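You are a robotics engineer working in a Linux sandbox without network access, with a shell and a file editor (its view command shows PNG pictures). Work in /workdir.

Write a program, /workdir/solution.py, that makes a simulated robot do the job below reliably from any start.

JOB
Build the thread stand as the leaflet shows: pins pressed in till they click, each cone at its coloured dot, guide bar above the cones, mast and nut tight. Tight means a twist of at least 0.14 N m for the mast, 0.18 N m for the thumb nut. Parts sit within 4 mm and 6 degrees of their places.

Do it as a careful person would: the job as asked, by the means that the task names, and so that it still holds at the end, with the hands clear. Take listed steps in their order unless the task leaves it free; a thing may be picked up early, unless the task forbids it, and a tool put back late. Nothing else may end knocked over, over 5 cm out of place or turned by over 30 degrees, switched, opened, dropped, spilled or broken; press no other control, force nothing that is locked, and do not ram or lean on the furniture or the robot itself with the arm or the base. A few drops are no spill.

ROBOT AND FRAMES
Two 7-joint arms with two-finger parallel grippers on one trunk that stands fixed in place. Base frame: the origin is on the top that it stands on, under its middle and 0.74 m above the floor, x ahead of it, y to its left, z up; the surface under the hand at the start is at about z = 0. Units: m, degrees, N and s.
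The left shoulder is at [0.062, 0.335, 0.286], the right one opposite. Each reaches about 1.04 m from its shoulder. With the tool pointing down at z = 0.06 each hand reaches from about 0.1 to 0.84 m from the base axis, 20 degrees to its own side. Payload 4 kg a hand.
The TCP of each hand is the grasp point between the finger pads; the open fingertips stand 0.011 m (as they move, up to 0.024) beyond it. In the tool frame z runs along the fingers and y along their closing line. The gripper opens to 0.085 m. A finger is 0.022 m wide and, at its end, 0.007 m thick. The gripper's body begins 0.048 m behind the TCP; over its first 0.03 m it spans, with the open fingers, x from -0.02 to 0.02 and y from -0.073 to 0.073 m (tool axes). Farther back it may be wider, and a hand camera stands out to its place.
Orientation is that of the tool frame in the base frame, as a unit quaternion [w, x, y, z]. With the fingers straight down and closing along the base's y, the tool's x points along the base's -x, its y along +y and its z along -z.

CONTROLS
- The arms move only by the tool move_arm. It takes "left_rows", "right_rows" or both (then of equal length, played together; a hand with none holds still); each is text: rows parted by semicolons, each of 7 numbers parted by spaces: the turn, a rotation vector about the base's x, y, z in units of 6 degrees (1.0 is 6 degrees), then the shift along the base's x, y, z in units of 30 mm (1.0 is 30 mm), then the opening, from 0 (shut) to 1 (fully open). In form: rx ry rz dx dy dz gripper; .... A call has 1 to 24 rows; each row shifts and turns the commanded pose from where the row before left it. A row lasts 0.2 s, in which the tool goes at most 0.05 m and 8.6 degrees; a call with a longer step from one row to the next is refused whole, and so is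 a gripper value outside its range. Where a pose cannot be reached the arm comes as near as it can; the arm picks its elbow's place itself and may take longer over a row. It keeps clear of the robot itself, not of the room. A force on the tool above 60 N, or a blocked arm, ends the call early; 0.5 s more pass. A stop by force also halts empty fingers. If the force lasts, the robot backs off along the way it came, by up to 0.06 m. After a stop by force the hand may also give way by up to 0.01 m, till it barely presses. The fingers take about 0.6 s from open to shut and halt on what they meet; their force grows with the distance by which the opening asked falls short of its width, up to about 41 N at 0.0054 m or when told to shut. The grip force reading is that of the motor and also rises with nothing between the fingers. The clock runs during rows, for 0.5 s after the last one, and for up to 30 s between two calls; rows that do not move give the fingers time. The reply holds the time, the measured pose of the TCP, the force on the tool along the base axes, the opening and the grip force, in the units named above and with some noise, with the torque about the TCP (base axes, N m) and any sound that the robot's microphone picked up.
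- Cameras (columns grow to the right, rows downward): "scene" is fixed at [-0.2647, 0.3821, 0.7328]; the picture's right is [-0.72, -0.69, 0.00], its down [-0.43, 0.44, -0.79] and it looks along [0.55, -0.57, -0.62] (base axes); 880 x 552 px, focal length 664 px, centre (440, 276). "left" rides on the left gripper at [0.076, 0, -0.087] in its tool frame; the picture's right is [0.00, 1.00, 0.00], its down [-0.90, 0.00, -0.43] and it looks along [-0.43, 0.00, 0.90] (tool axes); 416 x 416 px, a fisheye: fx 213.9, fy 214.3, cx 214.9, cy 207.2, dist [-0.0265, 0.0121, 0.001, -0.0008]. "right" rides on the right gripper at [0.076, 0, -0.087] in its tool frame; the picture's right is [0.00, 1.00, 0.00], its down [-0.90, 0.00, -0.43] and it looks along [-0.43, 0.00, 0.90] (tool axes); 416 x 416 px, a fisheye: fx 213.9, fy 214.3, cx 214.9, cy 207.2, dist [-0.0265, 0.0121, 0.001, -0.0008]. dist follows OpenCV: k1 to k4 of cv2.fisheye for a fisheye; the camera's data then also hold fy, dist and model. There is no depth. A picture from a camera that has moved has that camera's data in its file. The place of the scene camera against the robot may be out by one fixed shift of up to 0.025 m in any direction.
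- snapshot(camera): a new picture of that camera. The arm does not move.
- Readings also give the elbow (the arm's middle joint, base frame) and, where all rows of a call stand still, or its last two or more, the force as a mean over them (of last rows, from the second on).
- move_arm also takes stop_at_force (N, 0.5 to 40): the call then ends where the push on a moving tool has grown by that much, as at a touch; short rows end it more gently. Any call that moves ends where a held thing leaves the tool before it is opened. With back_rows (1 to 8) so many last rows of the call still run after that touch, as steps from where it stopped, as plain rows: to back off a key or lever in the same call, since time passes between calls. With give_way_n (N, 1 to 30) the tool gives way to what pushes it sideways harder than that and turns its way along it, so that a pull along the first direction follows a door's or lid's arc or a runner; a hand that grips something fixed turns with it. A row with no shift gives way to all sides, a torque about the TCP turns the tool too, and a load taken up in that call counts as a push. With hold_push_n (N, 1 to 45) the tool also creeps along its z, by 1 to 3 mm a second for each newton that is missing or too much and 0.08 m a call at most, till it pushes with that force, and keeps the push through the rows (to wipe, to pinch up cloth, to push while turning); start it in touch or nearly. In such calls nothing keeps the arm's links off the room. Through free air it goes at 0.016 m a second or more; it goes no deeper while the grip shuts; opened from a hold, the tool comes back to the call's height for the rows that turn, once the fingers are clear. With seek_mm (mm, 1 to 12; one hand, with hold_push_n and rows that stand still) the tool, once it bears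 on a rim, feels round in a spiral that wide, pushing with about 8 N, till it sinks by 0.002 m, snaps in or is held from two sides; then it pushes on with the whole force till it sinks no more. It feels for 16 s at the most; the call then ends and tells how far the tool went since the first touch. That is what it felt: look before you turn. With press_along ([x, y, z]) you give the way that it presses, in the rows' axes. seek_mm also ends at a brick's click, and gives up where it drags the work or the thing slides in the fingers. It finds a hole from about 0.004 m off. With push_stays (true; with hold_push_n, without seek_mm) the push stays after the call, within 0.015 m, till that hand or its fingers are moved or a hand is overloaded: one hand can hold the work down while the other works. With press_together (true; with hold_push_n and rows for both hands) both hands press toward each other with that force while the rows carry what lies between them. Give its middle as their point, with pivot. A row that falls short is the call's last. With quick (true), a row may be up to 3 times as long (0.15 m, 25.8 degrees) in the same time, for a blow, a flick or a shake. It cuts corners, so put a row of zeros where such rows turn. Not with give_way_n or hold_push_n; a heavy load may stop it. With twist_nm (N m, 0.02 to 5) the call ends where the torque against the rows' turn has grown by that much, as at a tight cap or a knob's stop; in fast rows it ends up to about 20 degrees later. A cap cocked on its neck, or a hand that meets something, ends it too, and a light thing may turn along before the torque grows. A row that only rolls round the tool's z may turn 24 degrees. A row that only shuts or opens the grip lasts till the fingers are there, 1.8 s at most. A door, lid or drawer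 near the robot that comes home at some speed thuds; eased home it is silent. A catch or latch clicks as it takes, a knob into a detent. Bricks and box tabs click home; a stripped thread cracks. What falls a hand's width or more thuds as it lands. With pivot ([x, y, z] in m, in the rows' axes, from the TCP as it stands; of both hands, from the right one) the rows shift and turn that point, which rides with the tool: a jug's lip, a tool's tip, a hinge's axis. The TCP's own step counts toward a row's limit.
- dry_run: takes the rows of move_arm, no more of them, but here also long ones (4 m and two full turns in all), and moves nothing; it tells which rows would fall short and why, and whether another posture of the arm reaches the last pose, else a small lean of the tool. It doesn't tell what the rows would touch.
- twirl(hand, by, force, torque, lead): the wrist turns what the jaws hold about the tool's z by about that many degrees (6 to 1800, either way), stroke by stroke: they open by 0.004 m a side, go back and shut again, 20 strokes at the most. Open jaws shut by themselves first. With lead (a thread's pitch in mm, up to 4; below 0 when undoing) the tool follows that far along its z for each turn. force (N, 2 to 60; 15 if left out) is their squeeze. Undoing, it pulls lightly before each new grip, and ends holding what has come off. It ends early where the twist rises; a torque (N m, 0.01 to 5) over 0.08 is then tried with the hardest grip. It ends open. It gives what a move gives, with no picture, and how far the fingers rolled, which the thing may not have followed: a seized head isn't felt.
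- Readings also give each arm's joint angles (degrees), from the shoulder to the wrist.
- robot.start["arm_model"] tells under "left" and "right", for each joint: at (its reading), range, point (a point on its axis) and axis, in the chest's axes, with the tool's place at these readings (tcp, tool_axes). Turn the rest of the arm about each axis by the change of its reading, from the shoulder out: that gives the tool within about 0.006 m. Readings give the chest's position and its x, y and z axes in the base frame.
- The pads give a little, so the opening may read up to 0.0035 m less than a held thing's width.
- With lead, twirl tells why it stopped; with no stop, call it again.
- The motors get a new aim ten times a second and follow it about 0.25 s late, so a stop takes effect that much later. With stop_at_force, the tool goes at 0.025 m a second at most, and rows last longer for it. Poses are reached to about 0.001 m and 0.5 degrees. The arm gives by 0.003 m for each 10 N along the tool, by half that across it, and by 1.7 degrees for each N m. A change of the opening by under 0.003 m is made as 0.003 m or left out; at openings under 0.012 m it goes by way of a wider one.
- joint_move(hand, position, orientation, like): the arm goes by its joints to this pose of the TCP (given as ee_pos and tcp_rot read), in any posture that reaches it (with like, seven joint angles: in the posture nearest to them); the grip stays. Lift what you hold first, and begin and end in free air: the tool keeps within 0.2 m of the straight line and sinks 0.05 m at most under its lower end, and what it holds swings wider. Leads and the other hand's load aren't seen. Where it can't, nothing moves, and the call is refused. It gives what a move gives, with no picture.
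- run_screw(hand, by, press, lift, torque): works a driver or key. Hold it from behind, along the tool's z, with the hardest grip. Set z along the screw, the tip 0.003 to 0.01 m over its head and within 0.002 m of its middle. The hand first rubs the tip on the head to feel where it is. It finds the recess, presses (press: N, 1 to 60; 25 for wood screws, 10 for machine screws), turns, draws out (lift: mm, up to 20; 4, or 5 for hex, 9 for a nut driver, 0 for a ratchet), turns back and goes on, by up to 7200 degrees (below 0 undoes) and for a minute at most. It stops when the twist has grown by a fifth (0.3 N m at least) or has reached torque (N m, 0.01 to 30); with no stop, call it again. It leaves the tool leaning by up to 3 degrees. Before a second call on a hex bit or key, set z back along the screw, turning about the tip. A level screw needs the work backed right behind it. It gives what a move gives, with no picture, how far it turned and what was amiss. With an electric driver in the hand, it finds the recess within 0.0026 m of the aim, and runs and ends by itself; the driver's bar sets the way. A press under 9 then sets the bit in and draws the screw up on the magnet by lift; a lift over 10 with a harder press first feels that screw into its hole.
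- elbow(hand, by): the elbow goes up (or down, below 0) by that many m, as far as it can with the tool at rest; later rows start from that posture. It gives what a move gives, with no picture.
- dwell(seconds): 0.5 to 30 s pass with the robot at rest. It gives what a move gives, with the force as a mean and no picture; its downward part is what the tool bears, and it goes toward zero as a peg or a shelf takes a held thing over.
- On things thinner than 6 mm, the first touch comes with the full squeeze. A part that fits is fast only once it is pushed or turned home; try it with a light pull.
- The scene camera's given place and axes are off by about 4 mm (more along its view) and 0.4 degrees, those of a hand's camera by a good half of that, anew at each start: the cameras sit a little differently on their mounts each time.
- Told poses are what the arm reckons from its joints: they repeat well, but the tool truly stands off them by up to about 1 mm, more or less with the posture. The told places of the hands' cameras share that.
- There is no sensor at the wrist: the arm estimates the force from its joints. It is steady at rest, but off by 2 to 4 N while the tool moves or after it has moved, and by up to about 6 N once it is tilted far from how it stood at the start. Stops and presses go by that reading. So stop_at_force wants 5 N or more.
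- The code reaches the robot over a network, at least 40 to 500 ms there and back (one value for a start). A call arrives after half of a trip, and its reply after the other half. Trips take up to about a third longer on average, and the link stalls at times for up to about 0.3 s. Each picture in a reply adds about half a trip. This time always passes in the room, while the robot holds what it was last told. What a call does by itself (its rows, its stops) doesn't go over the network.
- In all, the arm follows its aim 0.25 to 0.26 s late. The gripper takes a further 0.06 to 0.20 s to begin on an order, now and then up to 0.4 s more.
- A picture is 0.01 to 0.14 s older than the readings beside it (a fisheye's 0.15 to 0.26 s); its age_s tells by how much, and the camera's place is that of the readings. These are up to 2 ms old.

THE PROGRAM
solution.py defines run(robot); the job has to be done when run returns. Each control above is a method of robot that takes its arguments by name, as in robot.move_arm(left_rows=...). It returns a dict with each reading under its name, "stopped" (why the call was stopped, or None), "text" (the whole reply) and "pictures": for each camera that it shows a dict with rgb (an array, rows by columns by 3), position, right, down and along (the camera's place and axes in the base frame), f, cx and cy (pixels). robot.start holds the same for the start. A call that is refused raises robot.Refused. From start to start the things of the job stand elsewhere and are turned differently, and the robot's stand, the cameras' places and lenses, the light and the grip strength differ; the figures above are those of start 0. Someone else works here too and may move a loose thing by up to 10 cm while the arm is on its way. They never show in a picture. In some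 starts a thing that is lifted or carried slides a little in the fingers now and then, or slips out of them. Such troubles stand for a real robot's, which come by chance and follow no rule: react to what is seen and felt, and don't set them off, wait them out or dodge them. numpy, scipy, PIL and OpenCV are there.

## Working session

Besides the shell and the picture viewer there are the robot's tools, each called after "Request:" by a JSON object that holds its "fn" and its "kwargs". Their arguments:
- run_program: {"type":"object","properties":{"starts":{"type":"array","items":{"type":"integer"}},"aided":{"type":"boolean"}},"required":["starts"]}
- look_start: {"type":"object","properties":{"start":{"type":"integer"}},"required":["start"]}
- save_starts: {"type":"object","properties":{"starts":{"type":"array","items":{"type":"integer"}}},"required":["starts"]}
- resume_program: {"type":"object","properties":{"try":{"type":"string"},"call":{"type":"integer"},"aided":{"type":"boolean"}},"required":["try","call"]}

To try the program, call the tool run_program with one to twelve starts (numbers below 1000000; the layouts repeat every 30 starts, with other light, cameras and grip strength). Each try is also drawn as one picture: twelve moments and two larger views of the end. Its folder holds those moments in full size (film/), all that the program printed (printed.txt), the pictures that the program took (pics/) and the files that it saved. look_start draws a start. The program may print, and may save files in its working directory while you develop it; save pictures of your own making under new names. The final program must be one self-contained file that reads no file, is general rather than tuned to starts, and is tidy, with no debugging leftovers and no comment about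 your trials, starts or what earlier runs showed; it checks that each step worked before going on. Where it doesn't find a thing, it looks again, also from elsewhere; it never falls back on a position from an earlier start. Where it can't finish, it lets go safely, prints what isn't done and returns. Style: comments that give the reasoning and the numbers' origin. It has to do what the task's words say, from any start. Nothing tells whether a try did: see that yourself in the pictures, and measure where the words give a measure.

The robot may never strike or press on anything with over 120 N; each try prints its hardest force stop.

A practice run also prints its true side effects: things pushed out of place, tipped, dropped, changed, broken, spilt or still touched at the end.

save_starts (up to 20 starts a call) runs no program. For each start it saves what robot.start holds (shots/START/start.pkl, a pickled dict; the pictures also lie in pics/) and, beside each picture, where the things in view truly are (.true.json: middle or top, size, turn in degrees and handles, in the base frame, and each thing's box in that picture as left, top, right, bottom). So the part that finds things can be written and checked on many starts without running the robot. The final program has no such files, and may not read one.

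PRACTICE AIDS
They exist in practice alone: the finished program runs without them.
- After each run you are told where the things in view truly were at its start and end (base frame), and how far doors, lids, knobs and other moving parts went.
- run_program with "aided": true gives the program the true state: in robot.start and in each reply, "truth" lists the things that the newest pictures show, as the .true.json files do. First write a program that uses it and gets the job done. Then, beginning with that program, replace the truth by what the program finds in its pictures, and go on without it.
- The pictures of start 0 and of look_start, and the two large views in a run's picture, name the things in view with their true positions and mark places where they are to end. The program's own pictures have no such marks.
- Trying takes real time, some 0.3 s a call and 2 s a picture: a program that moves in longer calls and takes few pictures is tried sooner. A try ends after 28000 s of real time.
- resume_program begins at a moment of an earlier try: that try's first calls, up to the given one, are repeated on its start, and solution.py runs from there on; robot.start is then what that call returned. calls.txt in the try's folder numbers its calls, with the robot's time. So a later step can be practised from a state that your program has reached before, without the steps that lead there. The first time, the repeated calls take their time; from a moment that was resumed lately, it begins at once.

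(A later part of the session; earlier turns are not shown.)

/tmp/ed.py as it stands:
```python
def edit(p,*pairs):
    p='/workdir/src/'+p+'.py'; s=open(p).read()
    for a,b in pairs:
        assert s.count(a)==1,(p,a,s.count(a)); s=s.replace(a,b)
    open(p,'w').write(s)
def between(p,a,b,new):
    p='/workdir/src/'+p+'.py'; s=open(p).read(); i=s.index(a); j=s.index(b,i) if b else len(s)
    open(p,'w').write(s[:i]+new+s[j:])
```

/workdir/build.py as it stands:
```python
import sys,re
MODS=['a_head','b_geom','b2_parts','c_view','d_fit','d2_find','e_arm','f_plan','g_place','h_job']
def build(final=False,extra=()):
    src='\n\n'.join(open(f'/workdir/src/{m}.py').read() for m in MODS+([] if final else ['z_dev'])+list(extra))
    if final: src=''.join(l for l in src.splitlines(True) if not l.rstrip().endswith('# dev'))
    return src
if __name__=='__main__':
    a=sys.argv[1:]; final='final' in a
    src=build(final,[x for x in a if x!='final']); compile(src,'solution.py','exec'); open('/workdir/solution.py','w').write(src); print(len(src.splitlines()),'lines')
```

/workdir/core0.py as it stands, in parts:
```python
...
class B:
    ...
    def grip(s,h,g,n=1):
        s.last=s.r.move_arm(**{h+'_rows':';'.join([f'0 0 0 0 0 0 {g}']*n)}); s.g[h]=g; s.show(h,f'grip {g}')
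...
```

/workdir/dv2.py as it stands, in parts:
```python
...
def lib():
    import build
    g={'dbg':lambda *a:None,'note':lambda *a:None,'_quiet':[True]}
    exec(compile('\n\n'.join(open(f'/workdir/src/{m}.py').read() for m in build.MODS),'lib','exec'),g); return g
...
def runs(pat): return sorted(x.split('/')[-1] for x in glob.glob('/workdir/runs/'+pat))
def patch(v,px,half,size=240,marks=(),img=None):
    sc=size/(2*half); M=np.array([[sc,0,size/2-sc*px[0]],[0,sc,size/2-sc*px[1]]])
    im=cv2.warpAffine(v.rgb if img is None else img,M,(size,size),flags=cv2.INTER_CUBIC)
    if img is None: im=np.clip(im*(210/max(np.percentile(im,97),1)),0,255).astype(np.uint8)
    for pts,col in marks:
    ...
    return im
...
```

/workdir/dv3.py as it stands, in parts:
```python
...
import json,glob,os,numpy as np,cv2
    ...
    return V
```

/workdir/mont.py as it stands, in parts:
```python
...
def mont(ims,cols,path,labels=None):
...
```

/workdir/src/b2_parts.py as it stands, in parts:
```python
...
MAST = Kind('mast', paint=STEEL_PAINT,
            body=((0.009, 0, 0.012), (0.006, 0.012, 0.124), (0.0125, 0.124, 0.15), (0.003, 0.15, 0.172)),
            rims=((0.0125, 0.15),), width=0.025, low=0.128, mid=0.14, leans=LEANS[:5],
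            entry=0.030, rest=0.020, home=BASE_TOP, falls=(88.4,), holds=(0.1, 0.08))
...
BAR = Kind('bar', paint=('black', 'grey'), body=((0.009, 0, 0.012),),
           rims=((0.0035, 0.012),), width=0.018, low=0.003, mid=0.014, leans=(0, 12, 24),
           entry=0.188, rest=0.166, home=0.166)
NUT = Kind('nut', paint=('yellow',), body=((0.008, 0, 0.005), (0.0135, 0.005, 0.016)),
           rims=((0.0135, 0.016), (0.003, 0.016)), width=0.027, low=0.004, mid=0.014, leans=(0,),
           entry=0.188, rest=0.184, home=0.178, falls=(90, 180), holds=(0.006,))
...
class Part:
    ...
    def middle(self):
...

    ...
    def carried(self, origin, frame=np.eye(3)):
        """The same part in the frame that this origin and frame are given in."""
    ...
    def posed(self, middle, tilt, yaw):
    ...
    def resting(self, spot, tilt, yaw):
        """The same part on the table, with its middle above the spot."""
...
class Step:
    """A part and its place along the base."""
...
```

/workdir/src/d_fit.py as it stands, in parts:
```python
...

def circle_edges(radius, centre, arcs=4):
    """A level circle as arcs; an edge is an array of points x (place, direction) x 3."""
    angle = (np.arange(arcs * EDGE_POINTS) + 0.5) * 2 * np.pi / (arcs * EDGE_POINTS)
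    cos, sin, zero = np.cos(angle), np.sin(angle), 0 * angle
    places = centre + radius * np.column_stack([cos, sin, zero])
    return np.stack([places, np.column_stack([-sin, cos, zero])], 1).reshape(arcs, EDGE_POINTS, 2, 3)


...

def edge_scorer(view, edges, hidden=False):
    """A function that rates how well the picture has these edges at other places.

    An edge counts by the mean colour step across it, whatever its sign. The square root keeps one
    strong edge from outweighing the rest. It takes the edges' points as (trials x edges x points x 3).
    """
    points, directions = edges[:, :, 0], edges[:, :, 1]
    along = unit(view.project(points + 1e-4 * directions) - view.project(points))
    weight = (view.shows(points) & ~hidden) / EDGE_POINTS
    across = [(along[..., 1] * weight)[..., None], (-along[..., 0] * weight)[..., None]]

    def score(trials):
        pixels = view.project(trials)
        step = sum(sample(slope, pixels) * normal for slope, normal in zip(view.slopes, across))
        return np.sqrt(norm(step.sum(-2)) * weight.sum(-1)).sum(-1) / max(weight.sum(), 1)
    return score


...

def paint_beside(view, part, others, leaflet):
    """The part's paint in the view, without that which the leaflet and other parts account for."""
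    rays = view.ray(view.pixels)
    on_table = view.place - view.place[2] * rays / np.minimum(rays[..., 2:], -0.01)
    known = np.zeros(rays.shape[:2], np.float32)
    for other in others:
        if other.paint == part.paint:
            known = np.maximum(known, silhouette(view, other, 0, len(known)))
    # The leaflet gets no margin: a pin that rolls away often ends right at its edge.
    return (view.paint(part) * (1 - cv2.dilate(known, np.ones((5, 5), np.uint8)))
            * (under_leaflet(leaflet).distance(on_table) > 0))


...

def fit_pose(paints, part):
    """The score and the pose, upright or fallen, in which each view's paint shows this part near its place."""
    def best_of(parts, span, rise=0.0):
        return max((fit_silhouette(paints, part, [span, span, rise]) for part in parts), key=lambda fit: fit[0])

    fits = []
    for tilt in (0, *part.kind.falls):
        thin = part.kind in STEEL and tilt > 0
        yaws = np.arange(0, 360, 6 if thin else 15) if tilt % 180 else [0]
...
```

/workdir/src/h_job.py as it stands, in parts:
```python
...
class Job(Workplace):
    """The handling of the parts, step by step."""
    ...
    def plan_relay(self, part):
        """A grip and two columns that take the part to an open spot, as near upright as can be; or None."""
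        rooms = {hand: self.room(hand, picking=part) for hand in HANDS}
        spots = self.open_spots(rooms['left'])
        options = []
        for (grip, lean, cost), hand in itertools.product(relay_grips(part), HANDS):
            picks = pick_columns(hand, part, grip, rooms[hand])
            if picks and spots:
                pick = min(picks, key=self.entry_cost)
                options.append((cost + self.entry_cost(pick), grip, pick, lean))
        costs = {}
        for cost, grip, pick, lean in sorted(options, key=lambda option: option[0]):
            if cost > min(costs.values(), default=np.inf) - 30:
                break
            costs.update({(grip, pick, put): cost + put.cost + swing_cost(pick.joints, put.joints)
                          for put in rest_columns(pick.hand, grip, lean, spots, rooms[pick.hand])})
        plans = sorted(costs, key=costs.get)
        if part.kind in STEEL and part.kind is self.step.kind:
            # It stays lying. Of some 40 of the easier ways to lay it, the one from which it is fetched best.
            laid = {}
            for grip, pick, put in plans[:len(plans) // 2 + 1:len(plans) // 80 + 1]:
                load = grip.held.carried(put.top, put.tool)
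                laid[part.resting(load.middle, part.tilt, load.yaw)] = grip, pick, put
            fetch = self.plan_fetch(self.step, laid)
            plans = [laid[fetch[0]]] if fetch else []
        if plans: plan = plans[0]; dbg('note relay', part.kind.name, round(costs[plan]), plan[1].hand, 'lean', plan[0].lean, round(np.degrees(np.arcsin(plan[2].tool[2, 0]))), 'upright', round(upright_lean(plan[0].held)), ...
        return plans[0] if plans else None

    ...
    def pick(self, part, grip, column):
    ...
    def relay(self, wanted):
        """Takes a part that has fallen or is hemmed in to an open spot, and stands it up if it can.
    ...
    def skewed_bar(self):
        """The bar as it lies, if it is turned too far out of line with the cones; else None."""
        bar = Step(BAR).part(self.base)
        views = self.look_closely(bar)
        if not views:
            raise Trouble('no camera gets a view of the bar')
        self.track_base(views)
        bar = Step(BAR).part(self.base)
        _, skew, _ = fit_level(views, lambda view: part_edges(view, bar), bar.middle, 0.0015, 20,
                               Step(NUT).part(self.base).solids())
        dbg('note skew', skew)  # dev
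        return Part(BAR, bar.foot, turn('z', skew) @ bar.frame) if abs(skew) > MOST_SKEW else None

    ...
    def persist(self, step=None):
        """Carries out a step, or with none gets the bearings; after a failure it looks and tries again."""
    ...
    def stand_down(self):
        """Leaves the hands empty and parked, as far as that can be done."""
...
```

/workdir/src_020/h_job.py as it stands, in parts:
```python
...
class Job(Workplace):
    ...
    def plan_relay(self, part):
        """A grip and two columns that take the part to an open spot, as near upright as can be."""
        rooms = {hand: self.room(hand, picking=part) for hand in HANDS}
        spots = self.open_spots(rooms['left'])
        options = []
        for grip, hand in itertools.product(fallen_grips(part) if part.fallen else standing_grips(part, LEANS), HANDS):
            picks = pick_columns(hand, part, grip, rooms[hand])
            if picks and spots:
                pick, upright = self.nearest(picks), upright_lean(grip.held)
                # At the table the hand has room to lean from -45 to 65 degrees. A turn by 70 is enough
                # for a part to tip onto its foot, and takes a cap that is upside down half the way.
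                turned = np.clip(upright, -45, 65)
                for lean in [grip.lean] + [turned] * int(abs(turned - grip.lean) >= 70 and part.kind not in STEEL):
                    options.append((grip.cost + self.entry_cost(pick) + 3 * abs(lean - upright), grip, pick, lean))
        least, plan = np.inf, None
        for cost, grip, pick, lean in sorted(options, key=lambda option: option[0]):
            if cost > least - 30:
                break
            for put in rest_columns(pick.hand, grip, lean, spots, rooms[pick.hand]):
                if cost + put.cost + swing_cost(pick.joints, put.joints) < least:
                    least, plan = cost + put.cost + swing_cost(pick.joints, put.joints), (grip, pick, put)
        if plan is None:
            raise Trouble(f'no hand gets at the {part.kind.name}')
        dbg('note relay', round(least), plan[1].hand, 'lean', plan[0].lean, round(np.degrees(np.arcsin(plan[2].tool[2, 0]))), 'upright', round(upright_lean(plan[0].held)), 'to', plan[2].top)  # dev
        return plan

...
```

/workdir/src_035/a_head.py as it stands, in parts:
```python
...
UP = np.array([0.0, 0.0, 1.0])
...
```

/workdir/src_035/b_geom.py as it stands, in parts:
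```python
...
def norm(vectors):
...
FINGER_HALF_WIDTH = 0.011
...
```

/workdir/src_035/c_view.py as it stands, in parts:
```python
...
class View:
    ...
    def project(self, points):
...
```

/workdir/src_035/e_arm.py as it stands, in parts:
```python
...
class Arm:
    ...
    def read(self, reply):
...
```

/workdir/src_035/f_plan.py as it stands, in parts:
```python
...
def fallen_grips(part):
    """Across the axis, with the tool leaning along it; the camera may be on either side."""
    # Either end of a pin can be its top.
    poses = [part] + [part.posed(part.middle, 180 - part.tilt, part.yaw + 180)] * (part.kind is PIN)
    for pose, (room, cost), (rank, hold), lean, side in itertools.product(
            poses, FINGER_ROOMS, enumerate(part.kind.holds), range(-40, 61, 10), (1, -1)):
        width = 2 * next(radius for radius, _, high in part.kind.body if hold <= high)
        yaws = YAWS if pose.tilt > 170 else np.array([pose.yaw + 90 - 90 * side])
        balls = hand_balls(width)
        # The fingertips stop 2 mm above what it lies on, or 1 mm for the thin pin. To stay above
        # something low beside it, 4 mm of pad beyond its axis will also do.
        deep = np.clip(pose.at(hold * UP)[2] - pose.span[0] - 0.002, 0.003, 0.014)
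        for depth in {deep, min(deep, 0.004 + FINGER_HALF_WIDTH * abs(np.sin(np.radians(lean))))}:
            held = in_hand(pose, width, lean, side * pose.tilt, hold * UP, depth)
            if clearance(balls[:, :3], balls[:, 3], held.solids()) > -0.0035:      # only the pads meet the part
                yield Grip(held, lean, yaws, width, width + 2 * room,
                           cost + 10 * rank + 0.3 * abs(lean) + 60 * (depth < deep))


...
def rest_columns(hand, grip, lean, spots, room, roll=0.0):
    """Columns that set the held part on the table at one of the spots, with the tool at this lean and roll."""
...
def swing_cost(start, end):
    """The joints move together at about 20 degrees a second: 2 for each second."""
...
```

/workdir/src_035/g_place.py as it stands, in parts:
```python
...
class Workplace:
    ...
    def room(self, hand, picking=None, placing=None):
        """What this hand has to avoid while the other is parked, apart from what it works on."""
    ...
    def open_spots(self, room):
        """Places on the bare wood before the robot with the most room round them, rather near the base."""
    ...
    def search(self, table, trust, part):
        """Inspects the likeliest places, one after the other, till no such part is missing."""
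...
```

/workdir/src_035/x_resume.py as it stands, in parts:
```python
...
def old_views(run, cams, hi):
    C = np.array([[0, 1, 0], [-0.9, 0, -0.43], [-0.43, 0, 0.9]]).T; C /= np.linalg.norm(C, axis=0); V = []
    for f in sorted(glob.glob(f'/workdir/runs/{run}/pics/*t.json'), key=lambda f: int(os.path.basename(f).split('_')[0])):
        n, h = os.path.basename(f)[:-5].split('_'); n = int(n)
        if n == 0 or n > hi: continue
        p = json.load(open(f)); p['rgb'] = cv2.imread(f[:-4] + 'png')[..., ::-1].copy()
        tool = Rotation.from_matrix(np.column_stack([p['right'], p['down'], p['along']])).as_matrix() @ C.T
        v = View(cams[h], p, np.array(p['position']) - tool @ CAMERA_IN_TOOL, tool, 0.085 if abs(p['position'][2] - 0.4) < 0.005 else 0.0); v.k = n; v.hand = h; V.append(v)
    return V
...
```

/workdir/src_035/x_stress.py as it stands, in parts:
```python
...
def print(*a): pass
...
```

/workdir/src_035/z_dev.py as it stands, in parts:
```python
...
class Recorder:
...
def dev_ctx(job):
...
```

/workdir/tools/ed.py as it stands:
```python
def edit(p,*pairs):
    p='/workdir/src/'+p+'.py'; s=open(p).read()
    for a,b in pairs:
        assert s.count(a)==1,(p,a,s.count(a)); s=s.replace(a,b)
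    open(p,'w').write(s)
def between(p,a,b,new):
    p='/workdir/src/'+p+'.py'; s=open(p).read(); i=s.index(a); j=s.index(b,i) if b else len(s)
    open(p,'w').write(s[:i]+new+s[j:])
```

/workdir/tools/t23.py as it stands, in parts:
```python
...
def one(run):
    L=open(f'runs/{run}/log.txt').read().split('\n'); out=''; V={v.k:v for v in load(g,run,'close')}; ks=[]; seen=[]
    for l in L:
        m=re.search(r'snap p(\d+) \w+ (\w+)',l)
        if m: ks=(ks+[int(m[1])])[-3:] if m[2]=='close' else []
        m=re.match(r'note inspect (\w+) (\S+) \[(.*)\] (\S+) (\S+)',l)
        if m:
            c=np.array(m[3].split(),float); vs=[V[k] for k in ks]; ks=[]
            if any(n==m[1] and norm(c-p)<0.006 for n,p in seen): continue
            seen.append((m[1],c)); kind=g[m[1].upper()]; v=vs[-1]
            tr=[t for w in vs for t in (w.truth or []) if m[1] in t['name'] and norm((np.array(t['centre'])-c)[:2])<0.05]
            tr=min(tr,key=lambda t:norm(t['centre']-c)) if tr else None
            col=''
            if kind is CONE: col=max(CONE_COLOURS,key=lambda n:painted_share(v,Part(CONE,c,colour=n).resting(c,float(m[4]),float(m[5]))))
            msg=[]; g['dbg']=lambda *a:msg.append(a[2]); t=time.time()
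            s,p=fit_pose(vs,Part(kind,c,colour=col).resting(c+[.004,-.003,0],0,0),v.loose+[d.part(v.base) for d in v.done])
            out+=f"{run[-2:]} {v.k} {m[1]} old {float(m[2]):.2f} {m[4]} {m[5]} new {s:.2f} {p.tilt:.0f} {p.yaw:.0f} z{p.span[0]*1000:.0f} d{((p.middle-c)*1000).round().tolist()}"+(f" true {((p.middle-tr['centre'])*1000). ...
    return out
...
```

```bash
cd /workdir && python3 - <<'E'
import sys; sys.path.insert(0,'/tmp')
from ed import *
edit('f_plan',('''        for depth in {deep, min(deep, 0.004 + FINGER_HALF_WIDTH * abs(np.sin(np.radians(lean))))}:
''','''        corner = FINGER_HALF_WIDTH * abs(np.sin(np.radians(lean)))
        if pose.tilt > 170 and deep < corner:      # the pads would end short of its middle, and squeeze it out
            continue
        for depth in {deep, min(deep, 0.004 + corner)}:
'''))
edit('h_job',('''            costs.update({(grip, pick, put): cost + put.cost + swing_cost(pick.joints, put.joints)
                          for put in rest_columns(pick.hand, grip, lean, spots, rooms[pick.hand])})
''','''            for put in rest_columns(pick.hand, grip, lean, spots, rooms[pick.hand]):
                in_vain = lean == grip.lean and norm((put.top - pick.top)[:2]) < 0.06      # it would lie as before
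                costs[grip, pick, put] = cost + put.cost + swing_cost(pick.joints, put.joints) + 300 * in_vain
'''))
E
cat > /tmp/n5.py <<'E'
import sys; sys.path.insert(0,'/workdir')
from dv3 import *
g=lib(); UP=g['UP']; ims=[];lab=[]
for run in runs('036_*'):
    V={v.k:v for v in load(g,run,'^close nut')}; ks=[]
    for l in open(f'runs/{run}/log.txt'):
        m=re.search(r'snap p(\d+) \w+ close nut',l)
        if m: ks.append(int(m[1]))
        m=re.search(r'inspect nut (\S+) \[([^\]]*)\] (\S+)',l)
        if m:
            W=[V[k] for k in ks]; ks=[]
            if float(m[1])<.3 or m[3]=='90': continue
            mid=np.array(m[2].split(),float); top=mid+UP*.008; p=g['Part'](g['NUT'],mid*[1,1,0]); out=[]; g['dbg']=lambda *a:out.append(a)
            g['fit_pose']({v:g['paint_beside'](v,p,[],v.leaflet) for v in W},p)
            top=top+g['fit_level'](W,lambda v:g['circle_edges'](.003,top),top,.003)[0]; rim=g['circle_edges'](.008,top)
            print(run,W[0].k,[x[3] for x in out[0][2]],[(v.hand[0],round(v.place[2],2),round(float(g['edge_scorer'](v,rim)(rim[:,:,0])),2)) for v in W])
            for v in W: ims.append(patch(v,v.project(mid),0.028*214/np.linalg.norm(v.place-mid),200)); lab.append(f'{run[9:]} {v.k}')
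mont(ims,6,'v/a.png',lab)
E
python3 /tmp/n5.py | sed 's/np.float64//g'
cat > /tmp/r1.py <<'E'
import sys; sys.path.insert(0,'/workdir')
from dv3 import *
from multiprocessing import Pool
import time
def one(a):
    run,n=a
    g=lib(); exec(open('/workdir/src/x_resume.py').read(),g); r=dv.rec('runs/020_start63',0)
    class R:
        Refused=KeyError
        start=r['read']
    job=g['Job'](R); g['restore'](job,run); job.done=job.steps[:n]; job.step=st=job.steps[n]
    for s in job.steps[:n+1]: job.loose.remove(next(p for p in job.loose if (p.kind,p.colour)==(s.kind,s.colour)))
    for a in job.arms.values(): a.joints=g['PARKED'].copy()
    spots=job.open_spots(job.room('left')); tilt=st.kind.falls[0]; t0=time.time()
    for spot in sorted(spots,key=lambda s:s[0])[:2]:
      for yaw in (180,0):
        p=g['Part'](st.kind,np.zeros(3),colour=st.colour).resting(spot,tilt,yaw); tr=[]
        for i in range(4):
            job.loose.append(p); plan=job.plan_relay(p); job.loose.remove(p)
            if not plan: tr.append('none'); break
            load=plan[0].held.carried(plan[2].top,plan[2].tool); tr.append((load.middle[:2].round(2).tolist(),round(load.tilt),round(load.yaw)))
            if load.tilt<50: break
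            p=p.resting(load.middle,tilt,load.yaw)
        print(run[9:],st.kind.name,spot[:2].round(2),yaw,tr,round(time.time()-t0),flush=True)
if __name__=='__main__':
    Pool(2).map(one,[('035_start120',18),('035_start120',10),('035_start124',14),('035_start119',18)],1)
E
timeout 560 python3 /tmp/r1.py
```

```text
036_start117 35 [0.56, 0.45, 0.85] [('r', (0.2), 0.28), ('r', (0.2), 0.23), ('r', (0.2), 0.29)]
036_start120 46 [0.68, 0.52, 0.85] [('l', (0.35), 0.23), ('r', (0.2), 0.32), ('r', (0.2), 0.39)]
036_start122 34 [0.68, 0.51, 0.7] [('r', (0.35), 0.17), ('l', (0.2), 0.21), ('l', (0.2), 0.27)]
036_start122 38 [0.67, 0.5, 0.71] [('l', (0.2), 0.27), ('l', (0.2), 0.26), ('r', (0.35), 0.21)]
036_start122 46 [0.73, 0.51, 0.58] [('r', (0.19), 0.13), ('r', (0.19), 0.07), ('r', (0.19), 0.06)]
```

View /workdir/v/a.png

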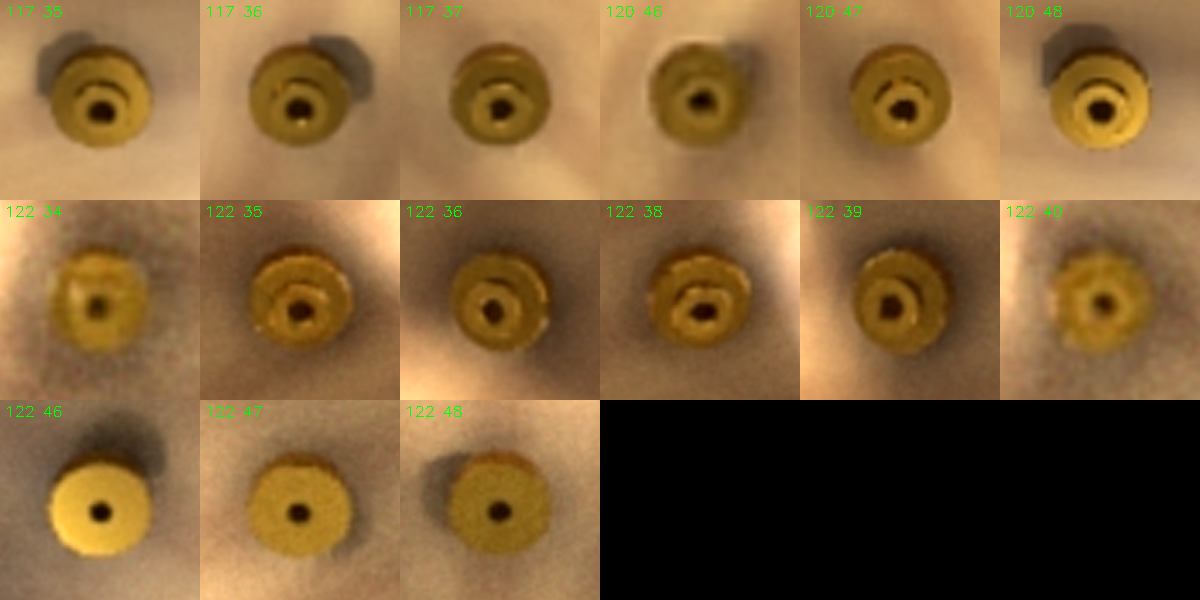

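```bash
cd /workdir; pgrep -af "/tmp/r1.py"; sed -i "s/^    Pool(2).map.*/    one((sys.argv[1],int(sys.argv[2])))/" /tmp/r1.py; sed -i "s/^    spots=job.open_spots(job.room('left'));/    spots=job.open_spots(job.room('left')); print('spots',np.round(spots,2)[:,:2].tolist() if spots else spots,flush=True);/" /tmp/r1.py; time timeout 120 python3 /tmp/r1.py 035_start120 18; grep -n "job.leaflet\|def leaf" /tmp/r1.py
```

```text
spots []
real	0m16.687s
user	0m18.557s
sys	0m0.431s
```

```bash
cd /workdir && sed -i "s/job.room('left'))/job.room('left',picking=st))/" /tmp/r1.py; export OMP_NUM_THREADS=1 OPENBLAS_NUM_THREADS=1; (timeout 270 python3 /tmp/r1.py 035_start120 18; timeout 270 python3 /tmp/r1.py 035_start124 14) > /tmp/o1 2>&1 & (timeout 270 python3 /tmp/r1.py 035_start120 10; timeout 270 python3 /tmp/r1.py 035_start119 13) > /tmp/o2 2>&1; wait; cat /tmp/o1 /tmp/o2
```

```text
spots [[0.33, 0.11], [0.17, 0.17], [0.28, -0.39], [0.37, -0.49], [0.2, -0.39], [0.12, -0.06], [0.41, 0.11], [0.14, -0.25]]
120 nut [ 0.12 -0.06] 180 [([0.33, 0.11], 90, 36), ([0.37, -0.49], 0, 90)] 14
120 nut [ 0.12 -0.06] 0 [([0.33, 0.11], 90, 36), ([0.37, -0.49], 0, 90)] 29
120 nut [ 0.14 -0.25] 180 [([0.37, -0.49], 90, -180), ([0.17, 0.17], 15, -36)] 41
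120 nut [ 0.14 -0.25] 0 [([0.37, -0.49], 90, 0), ([0.17, 0.17], 15, -36)] 53
spots [[0.13, 0.05], [0.32, -0.19], [0.25, -0.15], [0.14, -0.03], [0.27, -0.25], [0.32, -0.11], [0.12, 0.13], [0.31, 0.24]]
124 cap [0.12 0.13] 180 [([0.27, -0.25], 12, -90)] 7
124 cap [0.12 0.13] 0 [([0.32, -0.11], 42, -72)] 14
124 cap [0.13 0.05] 180 [([0.12, 0.13], 117, 144), ([0.32, -0.11], 42, -72)] 28
124 cap [0.13 0.05] 0 [([0.27, -0.25], 42, -90)] 36
spots [[0.17, 0.17], [0.2, -0.39], [0.4, -0.49], [0.28, -0.39], [0.14, -0.26], [0.28, 0.18], [0.42, 0.12], [0.16, -0.46]]
120 cone [ 0.14 -0.26] 180 [([0.17, 0.17], 95, 90), ([0.17, 0.17], 20, -18)] 16
120 cone [ 0.14 -0.26] 0 [([0.16, -0.46], 10, 36)] 23
120 cone [ 0.16 -0.46] 180 [([0.28, 0.18], 95, -162), ([0.17, 0.17], 0, -18)] 39
120 cone [ 0.16 -0.46] 0 [([0.28, 0.18], 20, 108)] 46
spots [[0.43, -0.55], [0.18, 0.19], [0.35, -0.54], [0.14, -0.09], [0.16, 0.03], [0.16, -0.26], [0.27, -0.52], [0.18, 0.27]]
119 cap [ 0.14 -0.09] 180 [([0.16, 0.03], 42, 0)] 7
119 cap [ 0.14 -0.09] 0 [([0.18, 0.19], 42, 90)] 15
119 cap [ 0.16 -0.26] 180 [([0.16, 0.03], 117, 0), ([0.18, 0.27], 12, -18)] 29
119 cap [ 0.16 -0.26] 0 [([0.18, 0.19], 42, 90)] 36
```

```bash
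cd /workdir && grep -n "def likeness" -A22 src/d2_find.py; cat > src/x_nut.py <<'E'
def run(robot):
    robot = Recorder(robot); job = Job(robot); _ctx.append(lambda: dev_ctx(job))
    REV = replace(NUT, body=((0.0135, 0, 0.011), (0.008, 0.011, 0.016)), holds=(0.004,))
    globals()['ATTEMPTS'] = 4
    try:
        job.persist(); job.persist(Step(MAST)); job.persist(Step(BAR)); job.step = Step(NUT); job.attempt = 0
        nut = lambda: next((p for p in job.loose if p.kind.name == 'nut'), None)
        p = nut(); job.loose.remove(p); job.loose.append(Part(REV, p.foot).posed(p.middle, 180, 0))
        for i in range(4):
            p = nut(); print('over', p and (p.middle.round(3), round(p.tilt)))
            if not p or not p.fallen: break
            job.relay(p)
        if nut(): job.loose.remove(nut())
        job.persist(Step(NUT)); print('nut on')
    except Trouble as t: print(t)
    job.stand_down()
E
python3 build.py x_nut
```

```text
242:def likeness(table, part, leaflet):
243-    """A map of how much each place looks like this part, however it may lie on the table or the base."""
244-    radius, half = max(piece[0] for piece in part.kind.body), part.kind.height / 2
245-    size = np.hypot(radius, half)
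246-
247-    def line(paint, yaw):
248-        """High where a line stands out on both sides and at its ends, which an edge does not."""
249-        def strip(aside, near=0.0, far=half - 0.008):
250-            return turned_share(yaw)(
251-                paint, lambda u, v: (abs(u) >= near) & (abs(u) < far) & (abs(v - aside) < 0.003), far + 0.018)
252-        return strip(0) - np.max([strip(radius + 0.005), strip(-radius - 0.005), strip(0, half + 0.01, half + 0.04)], 0)
253-
254-    def blob(paint):
255-        return ring_share(paint, 0, 0.7 * radius) * (1 - ring_share(paint, size + 0.004, size + 0.01)) ** 2
256-    # Paint on the map's border would be drawn out into lines; that of the leaflet would hide a part beside it.
257-    counted = np.pad(clear_of([under_leaflet(leaflet)], 0.0)[1:-1, 1:-1], 1)
258-    paints = [counted * table.blend(lambda view: view.paint(part), floor + min(radius, half + 0.003))
259-              for floor in (0, BASE_TOP)]
260-    if part.kind in STEEL:
261-        return reduce(np.maximum, (line(paint, yaw) for paint in paints for yaw in range(0, 180, 6)))
262-    return np.maximum(*map(blob, paints))
2554 lines
```

Request:
{"fn": "run_program", "kwargs": {"starts": [117,120], "aided": true}}

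```text
start 117: the program ran to its end; ended at 1639 s after 551 calls; force stops 0; side effects: none; picture: runs/037_start117/film.png
truly, at the start (base frame, m): thread stand base middle [0.248, -0.017, 0.015], turned -91.0 degrees; cone seat middle [0.347, 0.16, 0.007], turned -92.0 degrees; thread cone middle [0.393, -0.476, 0.031], turned -168.0 degrees; spool cap middle [0.186, 0.234, 0.008], turned -117.0 degrees; cone seat middle [0.146, 0.356, 0.007], turned 87.0 degrees; thread cone middle [0.158, -0.119, 0.031], turned -80.0 degrees; spool cap middle [0.076, -0.055, 0.008], turned -37.0 degrees; cone seat middle [0.084, 0.054, 0.007], turned -14.0 degrees; thread cone middle [0.299, -0.317, 0.031], turned -101.0 degrees; spool cap middle [0.339, 0.093, 0.008], turned -20.0 degrees; cone seat middle [0.353, 0.26, 0.007], turned -138.0 degrees; thread cone middle [0.266, -0.24, 0.031], turned -45.0 degrees; spool cap middle [0.47, 0.274, 0.008], turned 132.0 degrees; guide bar middle [0.33, -0.106, 0.006], turned -91.0 degrees; mast middle [0.405, -0.224, 0.098], turned -177.0 degrees; spool pin middle [0.426, 0.048, 0.053], turned 175.0 degrees
truly, at the end (base frame, m): thread stand base middle [0.248, -0.017, 0.015], turned -91.0 degrees; cone seat middle [0.347, 0.16, 0.007], turned -92.0 degrees; thread cone middle [0.393, -0.476, 0.031], turned -168.0 degrees; spool cap middle [0.186, 0.234, 0.008], turned -117.0 degrees; cone seat middle [0.146, 0.356, 0.007], turned 87.0 degrees; thread cone middle [0.158, -0.119, 0.031], turned -80.0 degrees; spool cap middle [0.076, -0.055, 0.008], turned -37.0 degrees; cone seat middle [0.084, 0.054, 0.007], turned -14.0 degrees; thread cone middle [0.299, -0.317, 0.031], turned -101.0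 degrees; spool cap middle [0.339, 0.093, 0.008], turned -20.0 degrees; cone seat middle [0.353, 0.26, 0.007], turned -138.0 degrees; thread cone middle [0.266, -0.24, 0.031], turned -45.0 degrees; spool cap middle [0.47, 0.274, 0.008], turned 132.0 degrees; guide bar middle [0.247, -0.017, 0.172], turned -91.0 degrees; mast middle [0.248, -0.017, 0.102], turned -130.0 degrees; spool pin middle [0.426, 0.048, 0.053], turned 175.0 degrees
over (array([0.408, 0.17 , 0.008]), 180)
over (array([ 0.317, -0.404,  0.014]), 90)
over (array([ 0.317, -0.407,  0.008]), 0)
nut: no loose nut is in view
nut: no loose nut is in view
nut on

start 120: the program ran to its end; ended at 1828 s after 689 calls; force stops 0; side effects: none; picture: runs/037_start120/film.png
truly, at the start (base frame, m): thread stand base middle [0.245, -0.135, 0.015], turned -90.0 degrees; cone seat middle [0.364, 0.034, 0.007], turned 3.0 degrees; thread cone middle [0.368, -0.571, 0.031], turned 122.0 degrees; spool cap middle [0.162, -0.007, 0.008], turned -55.0 degrees; cone seat middle [0.362, 0.188, 0.007], turned 100.0 degrees; thread cone middle [0.186, -0.42, 0.031], turned -45.0 degrees; spool cap middle [0.072, -0.099, 0.008], turned 70.0 degrees; cone seat middle [0.253, 0.136, 0.007], turned -102.0 degrees; thread cone middle [0.371, -0.415, 0.031], turned -117.0 degrees; spool cap middle [0.429, 0.19, 0.008], turned -54.0 degrees; cone seat middle [0.14, 0.082, 0.007], turned -57.0 degrees; thread cone middle [0.279, -0.483, 0.031], turned -69.0 degrees; spool cap middle [0.121, -0.186, 0.008], turned 146.0 degrees; guide bar middle [0.328, -0.205, 0.006], turned -91.0 degrees; mast middle [0.409, -0.285, 0.098], turned 164.0 degrees; spool pin middle [0.413, -0.036, 0.053],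 turned -178.0 degrees
truly, at the end (base frame, m): thread stand base middle [0.231, -0.304, 0.015], turned -94.0 degrees; cone seat middle [0.364, 0.034, 0.007], turned 3.0 degrees; thread cone middle [0.368, -0.571, 0.031], turned 122.0 degrees; spool cap middle [0.162, -0.007, 0.008], turned -55.0 degrees; cone seat middle [0.362, 0.188, 0.007], turned 100.0 degrees; thread cone middle [0.171, -0.478, 0.031], turned -58.0 degrees; spool cap middle [0.072, -0.099, 0.008], turned 70.0 degrees; cone seat middle [0.253, 0.136, 0.007], turned -102.0 degrees; thread cone middle [0.371, -0.415, 0.031], turned -117.0 degrees; spool cap middle [0.429, 0.19, 0.008], turned -54.0 degrees; cone seat middle [0.14, 0.082, 0.007], turned -57.0 degrees; thread cone middle [0.279, -0.483, 0.031], turned -69.0 degrees; spool cap middle [0.121, -0.186, 0.008], turned 146.0 degrees; guide bar middle [0.23, -0.304, 0.172], turned -106.0 degrees; mast middle [0.231, -0.304, 0.102], turned -121.0 degrees; spool pin middle [0.413, -0.036, 0.053], turned -178.0 degrees
over (array([0.356, 0.094, 0.008]), 180)
over (array([0.145, 0.204, 0.013]), 90)
over (array([0.406, 0.113, 0.014]), 90)
over (array([0.15 , 0.204, 0.008]), 0)
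nut: no loose nut is in view
nut: the right arm does not reach [ 0.176 -0.493  0.073]
nut: the fingers did not close on the nut
nut: the bar is not above the cones
the nut failed 4 times
```

```bash
cd /workdir && cp tools/solution_033.py solution.py; grep -nE "^(note relay|note down|note inspect|note skew|width nut|TROUBLE|base fit|base |plan |hover)" runs/037_start120/log.txt | cut -c1-130 | tail -n +14
```

```text
244:note relay nut 309 right lean -40 65 upright 140 to [0.1724 0.204  0.2427]
253:width nut 26.0 27.0
263:note down 0.0014 74 [-1.3  0.3  2.1]
279:note inspect nut 0.7962747 [0.1454 0.2043 0.0135] 90 177
289:note relay nut 300 right lean 10 10 upright 100 to [0.4098 0.1067 0.2478]
298:width nut 26.0 27.0
306:note down -0.0001 90 [0.5 0.6 1. ]
321:note inspect nut 0.8090167 [0.4059 0.1127 0.0135] 90 130
331:note relay nut 71 right lean -30 60 upright 60 to [0.165  0.204  0.2416]
340:width nut 26.0 27.0
348:note down 0.0086 0 [-0.6 -0.4  1.8]
362:note inspect nut 0.82149386 [0.1501 0.2042 0.008 ] 0 0
363:TROUBLE no loose nut is in view
382:base 0.7988808 [ 0.232 -0.302  0.   ] 86.5
383:base fit 0.3895 [-1.6279 -0.9302] -0.1428
428:note inspect cone 0.31812897 [0.15   0.2036 0.031 ] 180 0
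440:note inspect nut 0.3024393 [ 0.1813 -0.4807  0.0135] 90 156
453:note relay nut 439 right lean 40 40 upright 120 to [0.2669 0.0221 0.2496]
458:TROUBLE the right arm does not reach [ 0.176 -0.493  0.073]
480:base 0.77285075 [ 0.232 -0.302  0.   ] 86.5
481:base fit 0.426 [0. 0.] 0.068
525:note inspect cone 0.6852374 [ 0.17   -0.4771  0.031 ] 0 0
539:note inspect nut 0.733706 [0.1498 0.2042 0.008 ] 180 0
552:note relay nut 290 right lean -40 65 upright 140 to [ 0.3166 -0.0896  0.243 ]
560:width nut 0.0 27.0
561:TROUBLE the fingers did not close on the nut
583:base 0.75676125 [ 0.232 -0.304  0.   ] 86.5
584:base fit 0.3449 [0. 0.] 0.0
629:note inspect nut 0.7307759 [0.1456 0.2149 0.008 ] 180 0
642:note relay nut 309 right lean -40 65 upright 140 to [ 0.2866 -0.0436  0.243 ]
650:width nut 26.0 27.0
659:note down 0.0015 75 [ 0.1 -1.8  2.1]
672:note inspect nut 0.7597003 [ 0.3001 -0.0662  0.0135] 90 -57
682:note relay nut 72 right lean -30 60 upright 60 to [ 0.2912 -0.0499  0.2416]
690:width nut 26.0 27.0
699:note down 0.0071 0 [ 0.5 -1.5  3.3]
712:note inspect nut 0.7324839 [ 0.3    -0.0616  0.008 ] 0 0
713:plan 49.0047 left 6.3147 [ 0.3    -0.0616  0.    ] 0 0
720:hover nut 0.7529 [ 0.3855 -0.1542] 0.0
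724:width nut 27.6 27.0
730:base fit 0.3489 [ 0.     -0.1914] 0.0588
733:base fit 0.3538 [ 0.     -0.1912] 0.0
751:base fit 0.3326 [-0.1689  0.    ] -0.0498
761:base fit 0.3302 [ 0.     -0.1691] 0.0498
771:base fit 0.334 [-0.1685  0.    ] -0.0496
781:base fit 0.3357 [-0.1685  0.337 ] 0.0496
791:base fit 0.3584 [ 0.1684 -0.1684] 0.0993
801:base fit 0.3595 [ 0.1682 -0.1682] 0.0496
811:base fit 0.356 [-0.168 -0.168] -0.0495
821:base fit 0.3598 [-0.1679  0.1679] -0.0989
831:base fit 0.3678 [ 0.3352 -0.1676] 0.0494
841:base fit 0.3519 [-0.1673  0.    ] 0.0
851:base fit 0.3688 [0.167 0.334] 0.0492
861:base fit 0.3816 [0.1672 0.1672] 0.0
871:base fit 0.3644 [ 0.     -0.3341] -0.0492
881:base fit 0.3938 [-0.1664 -0.3329] 0.0
891:base fit 0.3896 [0.3329 0.6659] -0.049
901:base fit 0.3838 [ 0.     -0.4989] -0.049
911:base fit 0.3757 [0.1662 0.1662] 0.049
929:base fit 0.4263 [-0.1625  0.1625] 0.0
930:note skew -12.5358
931:TROUBLE the bar is not above the cones
```

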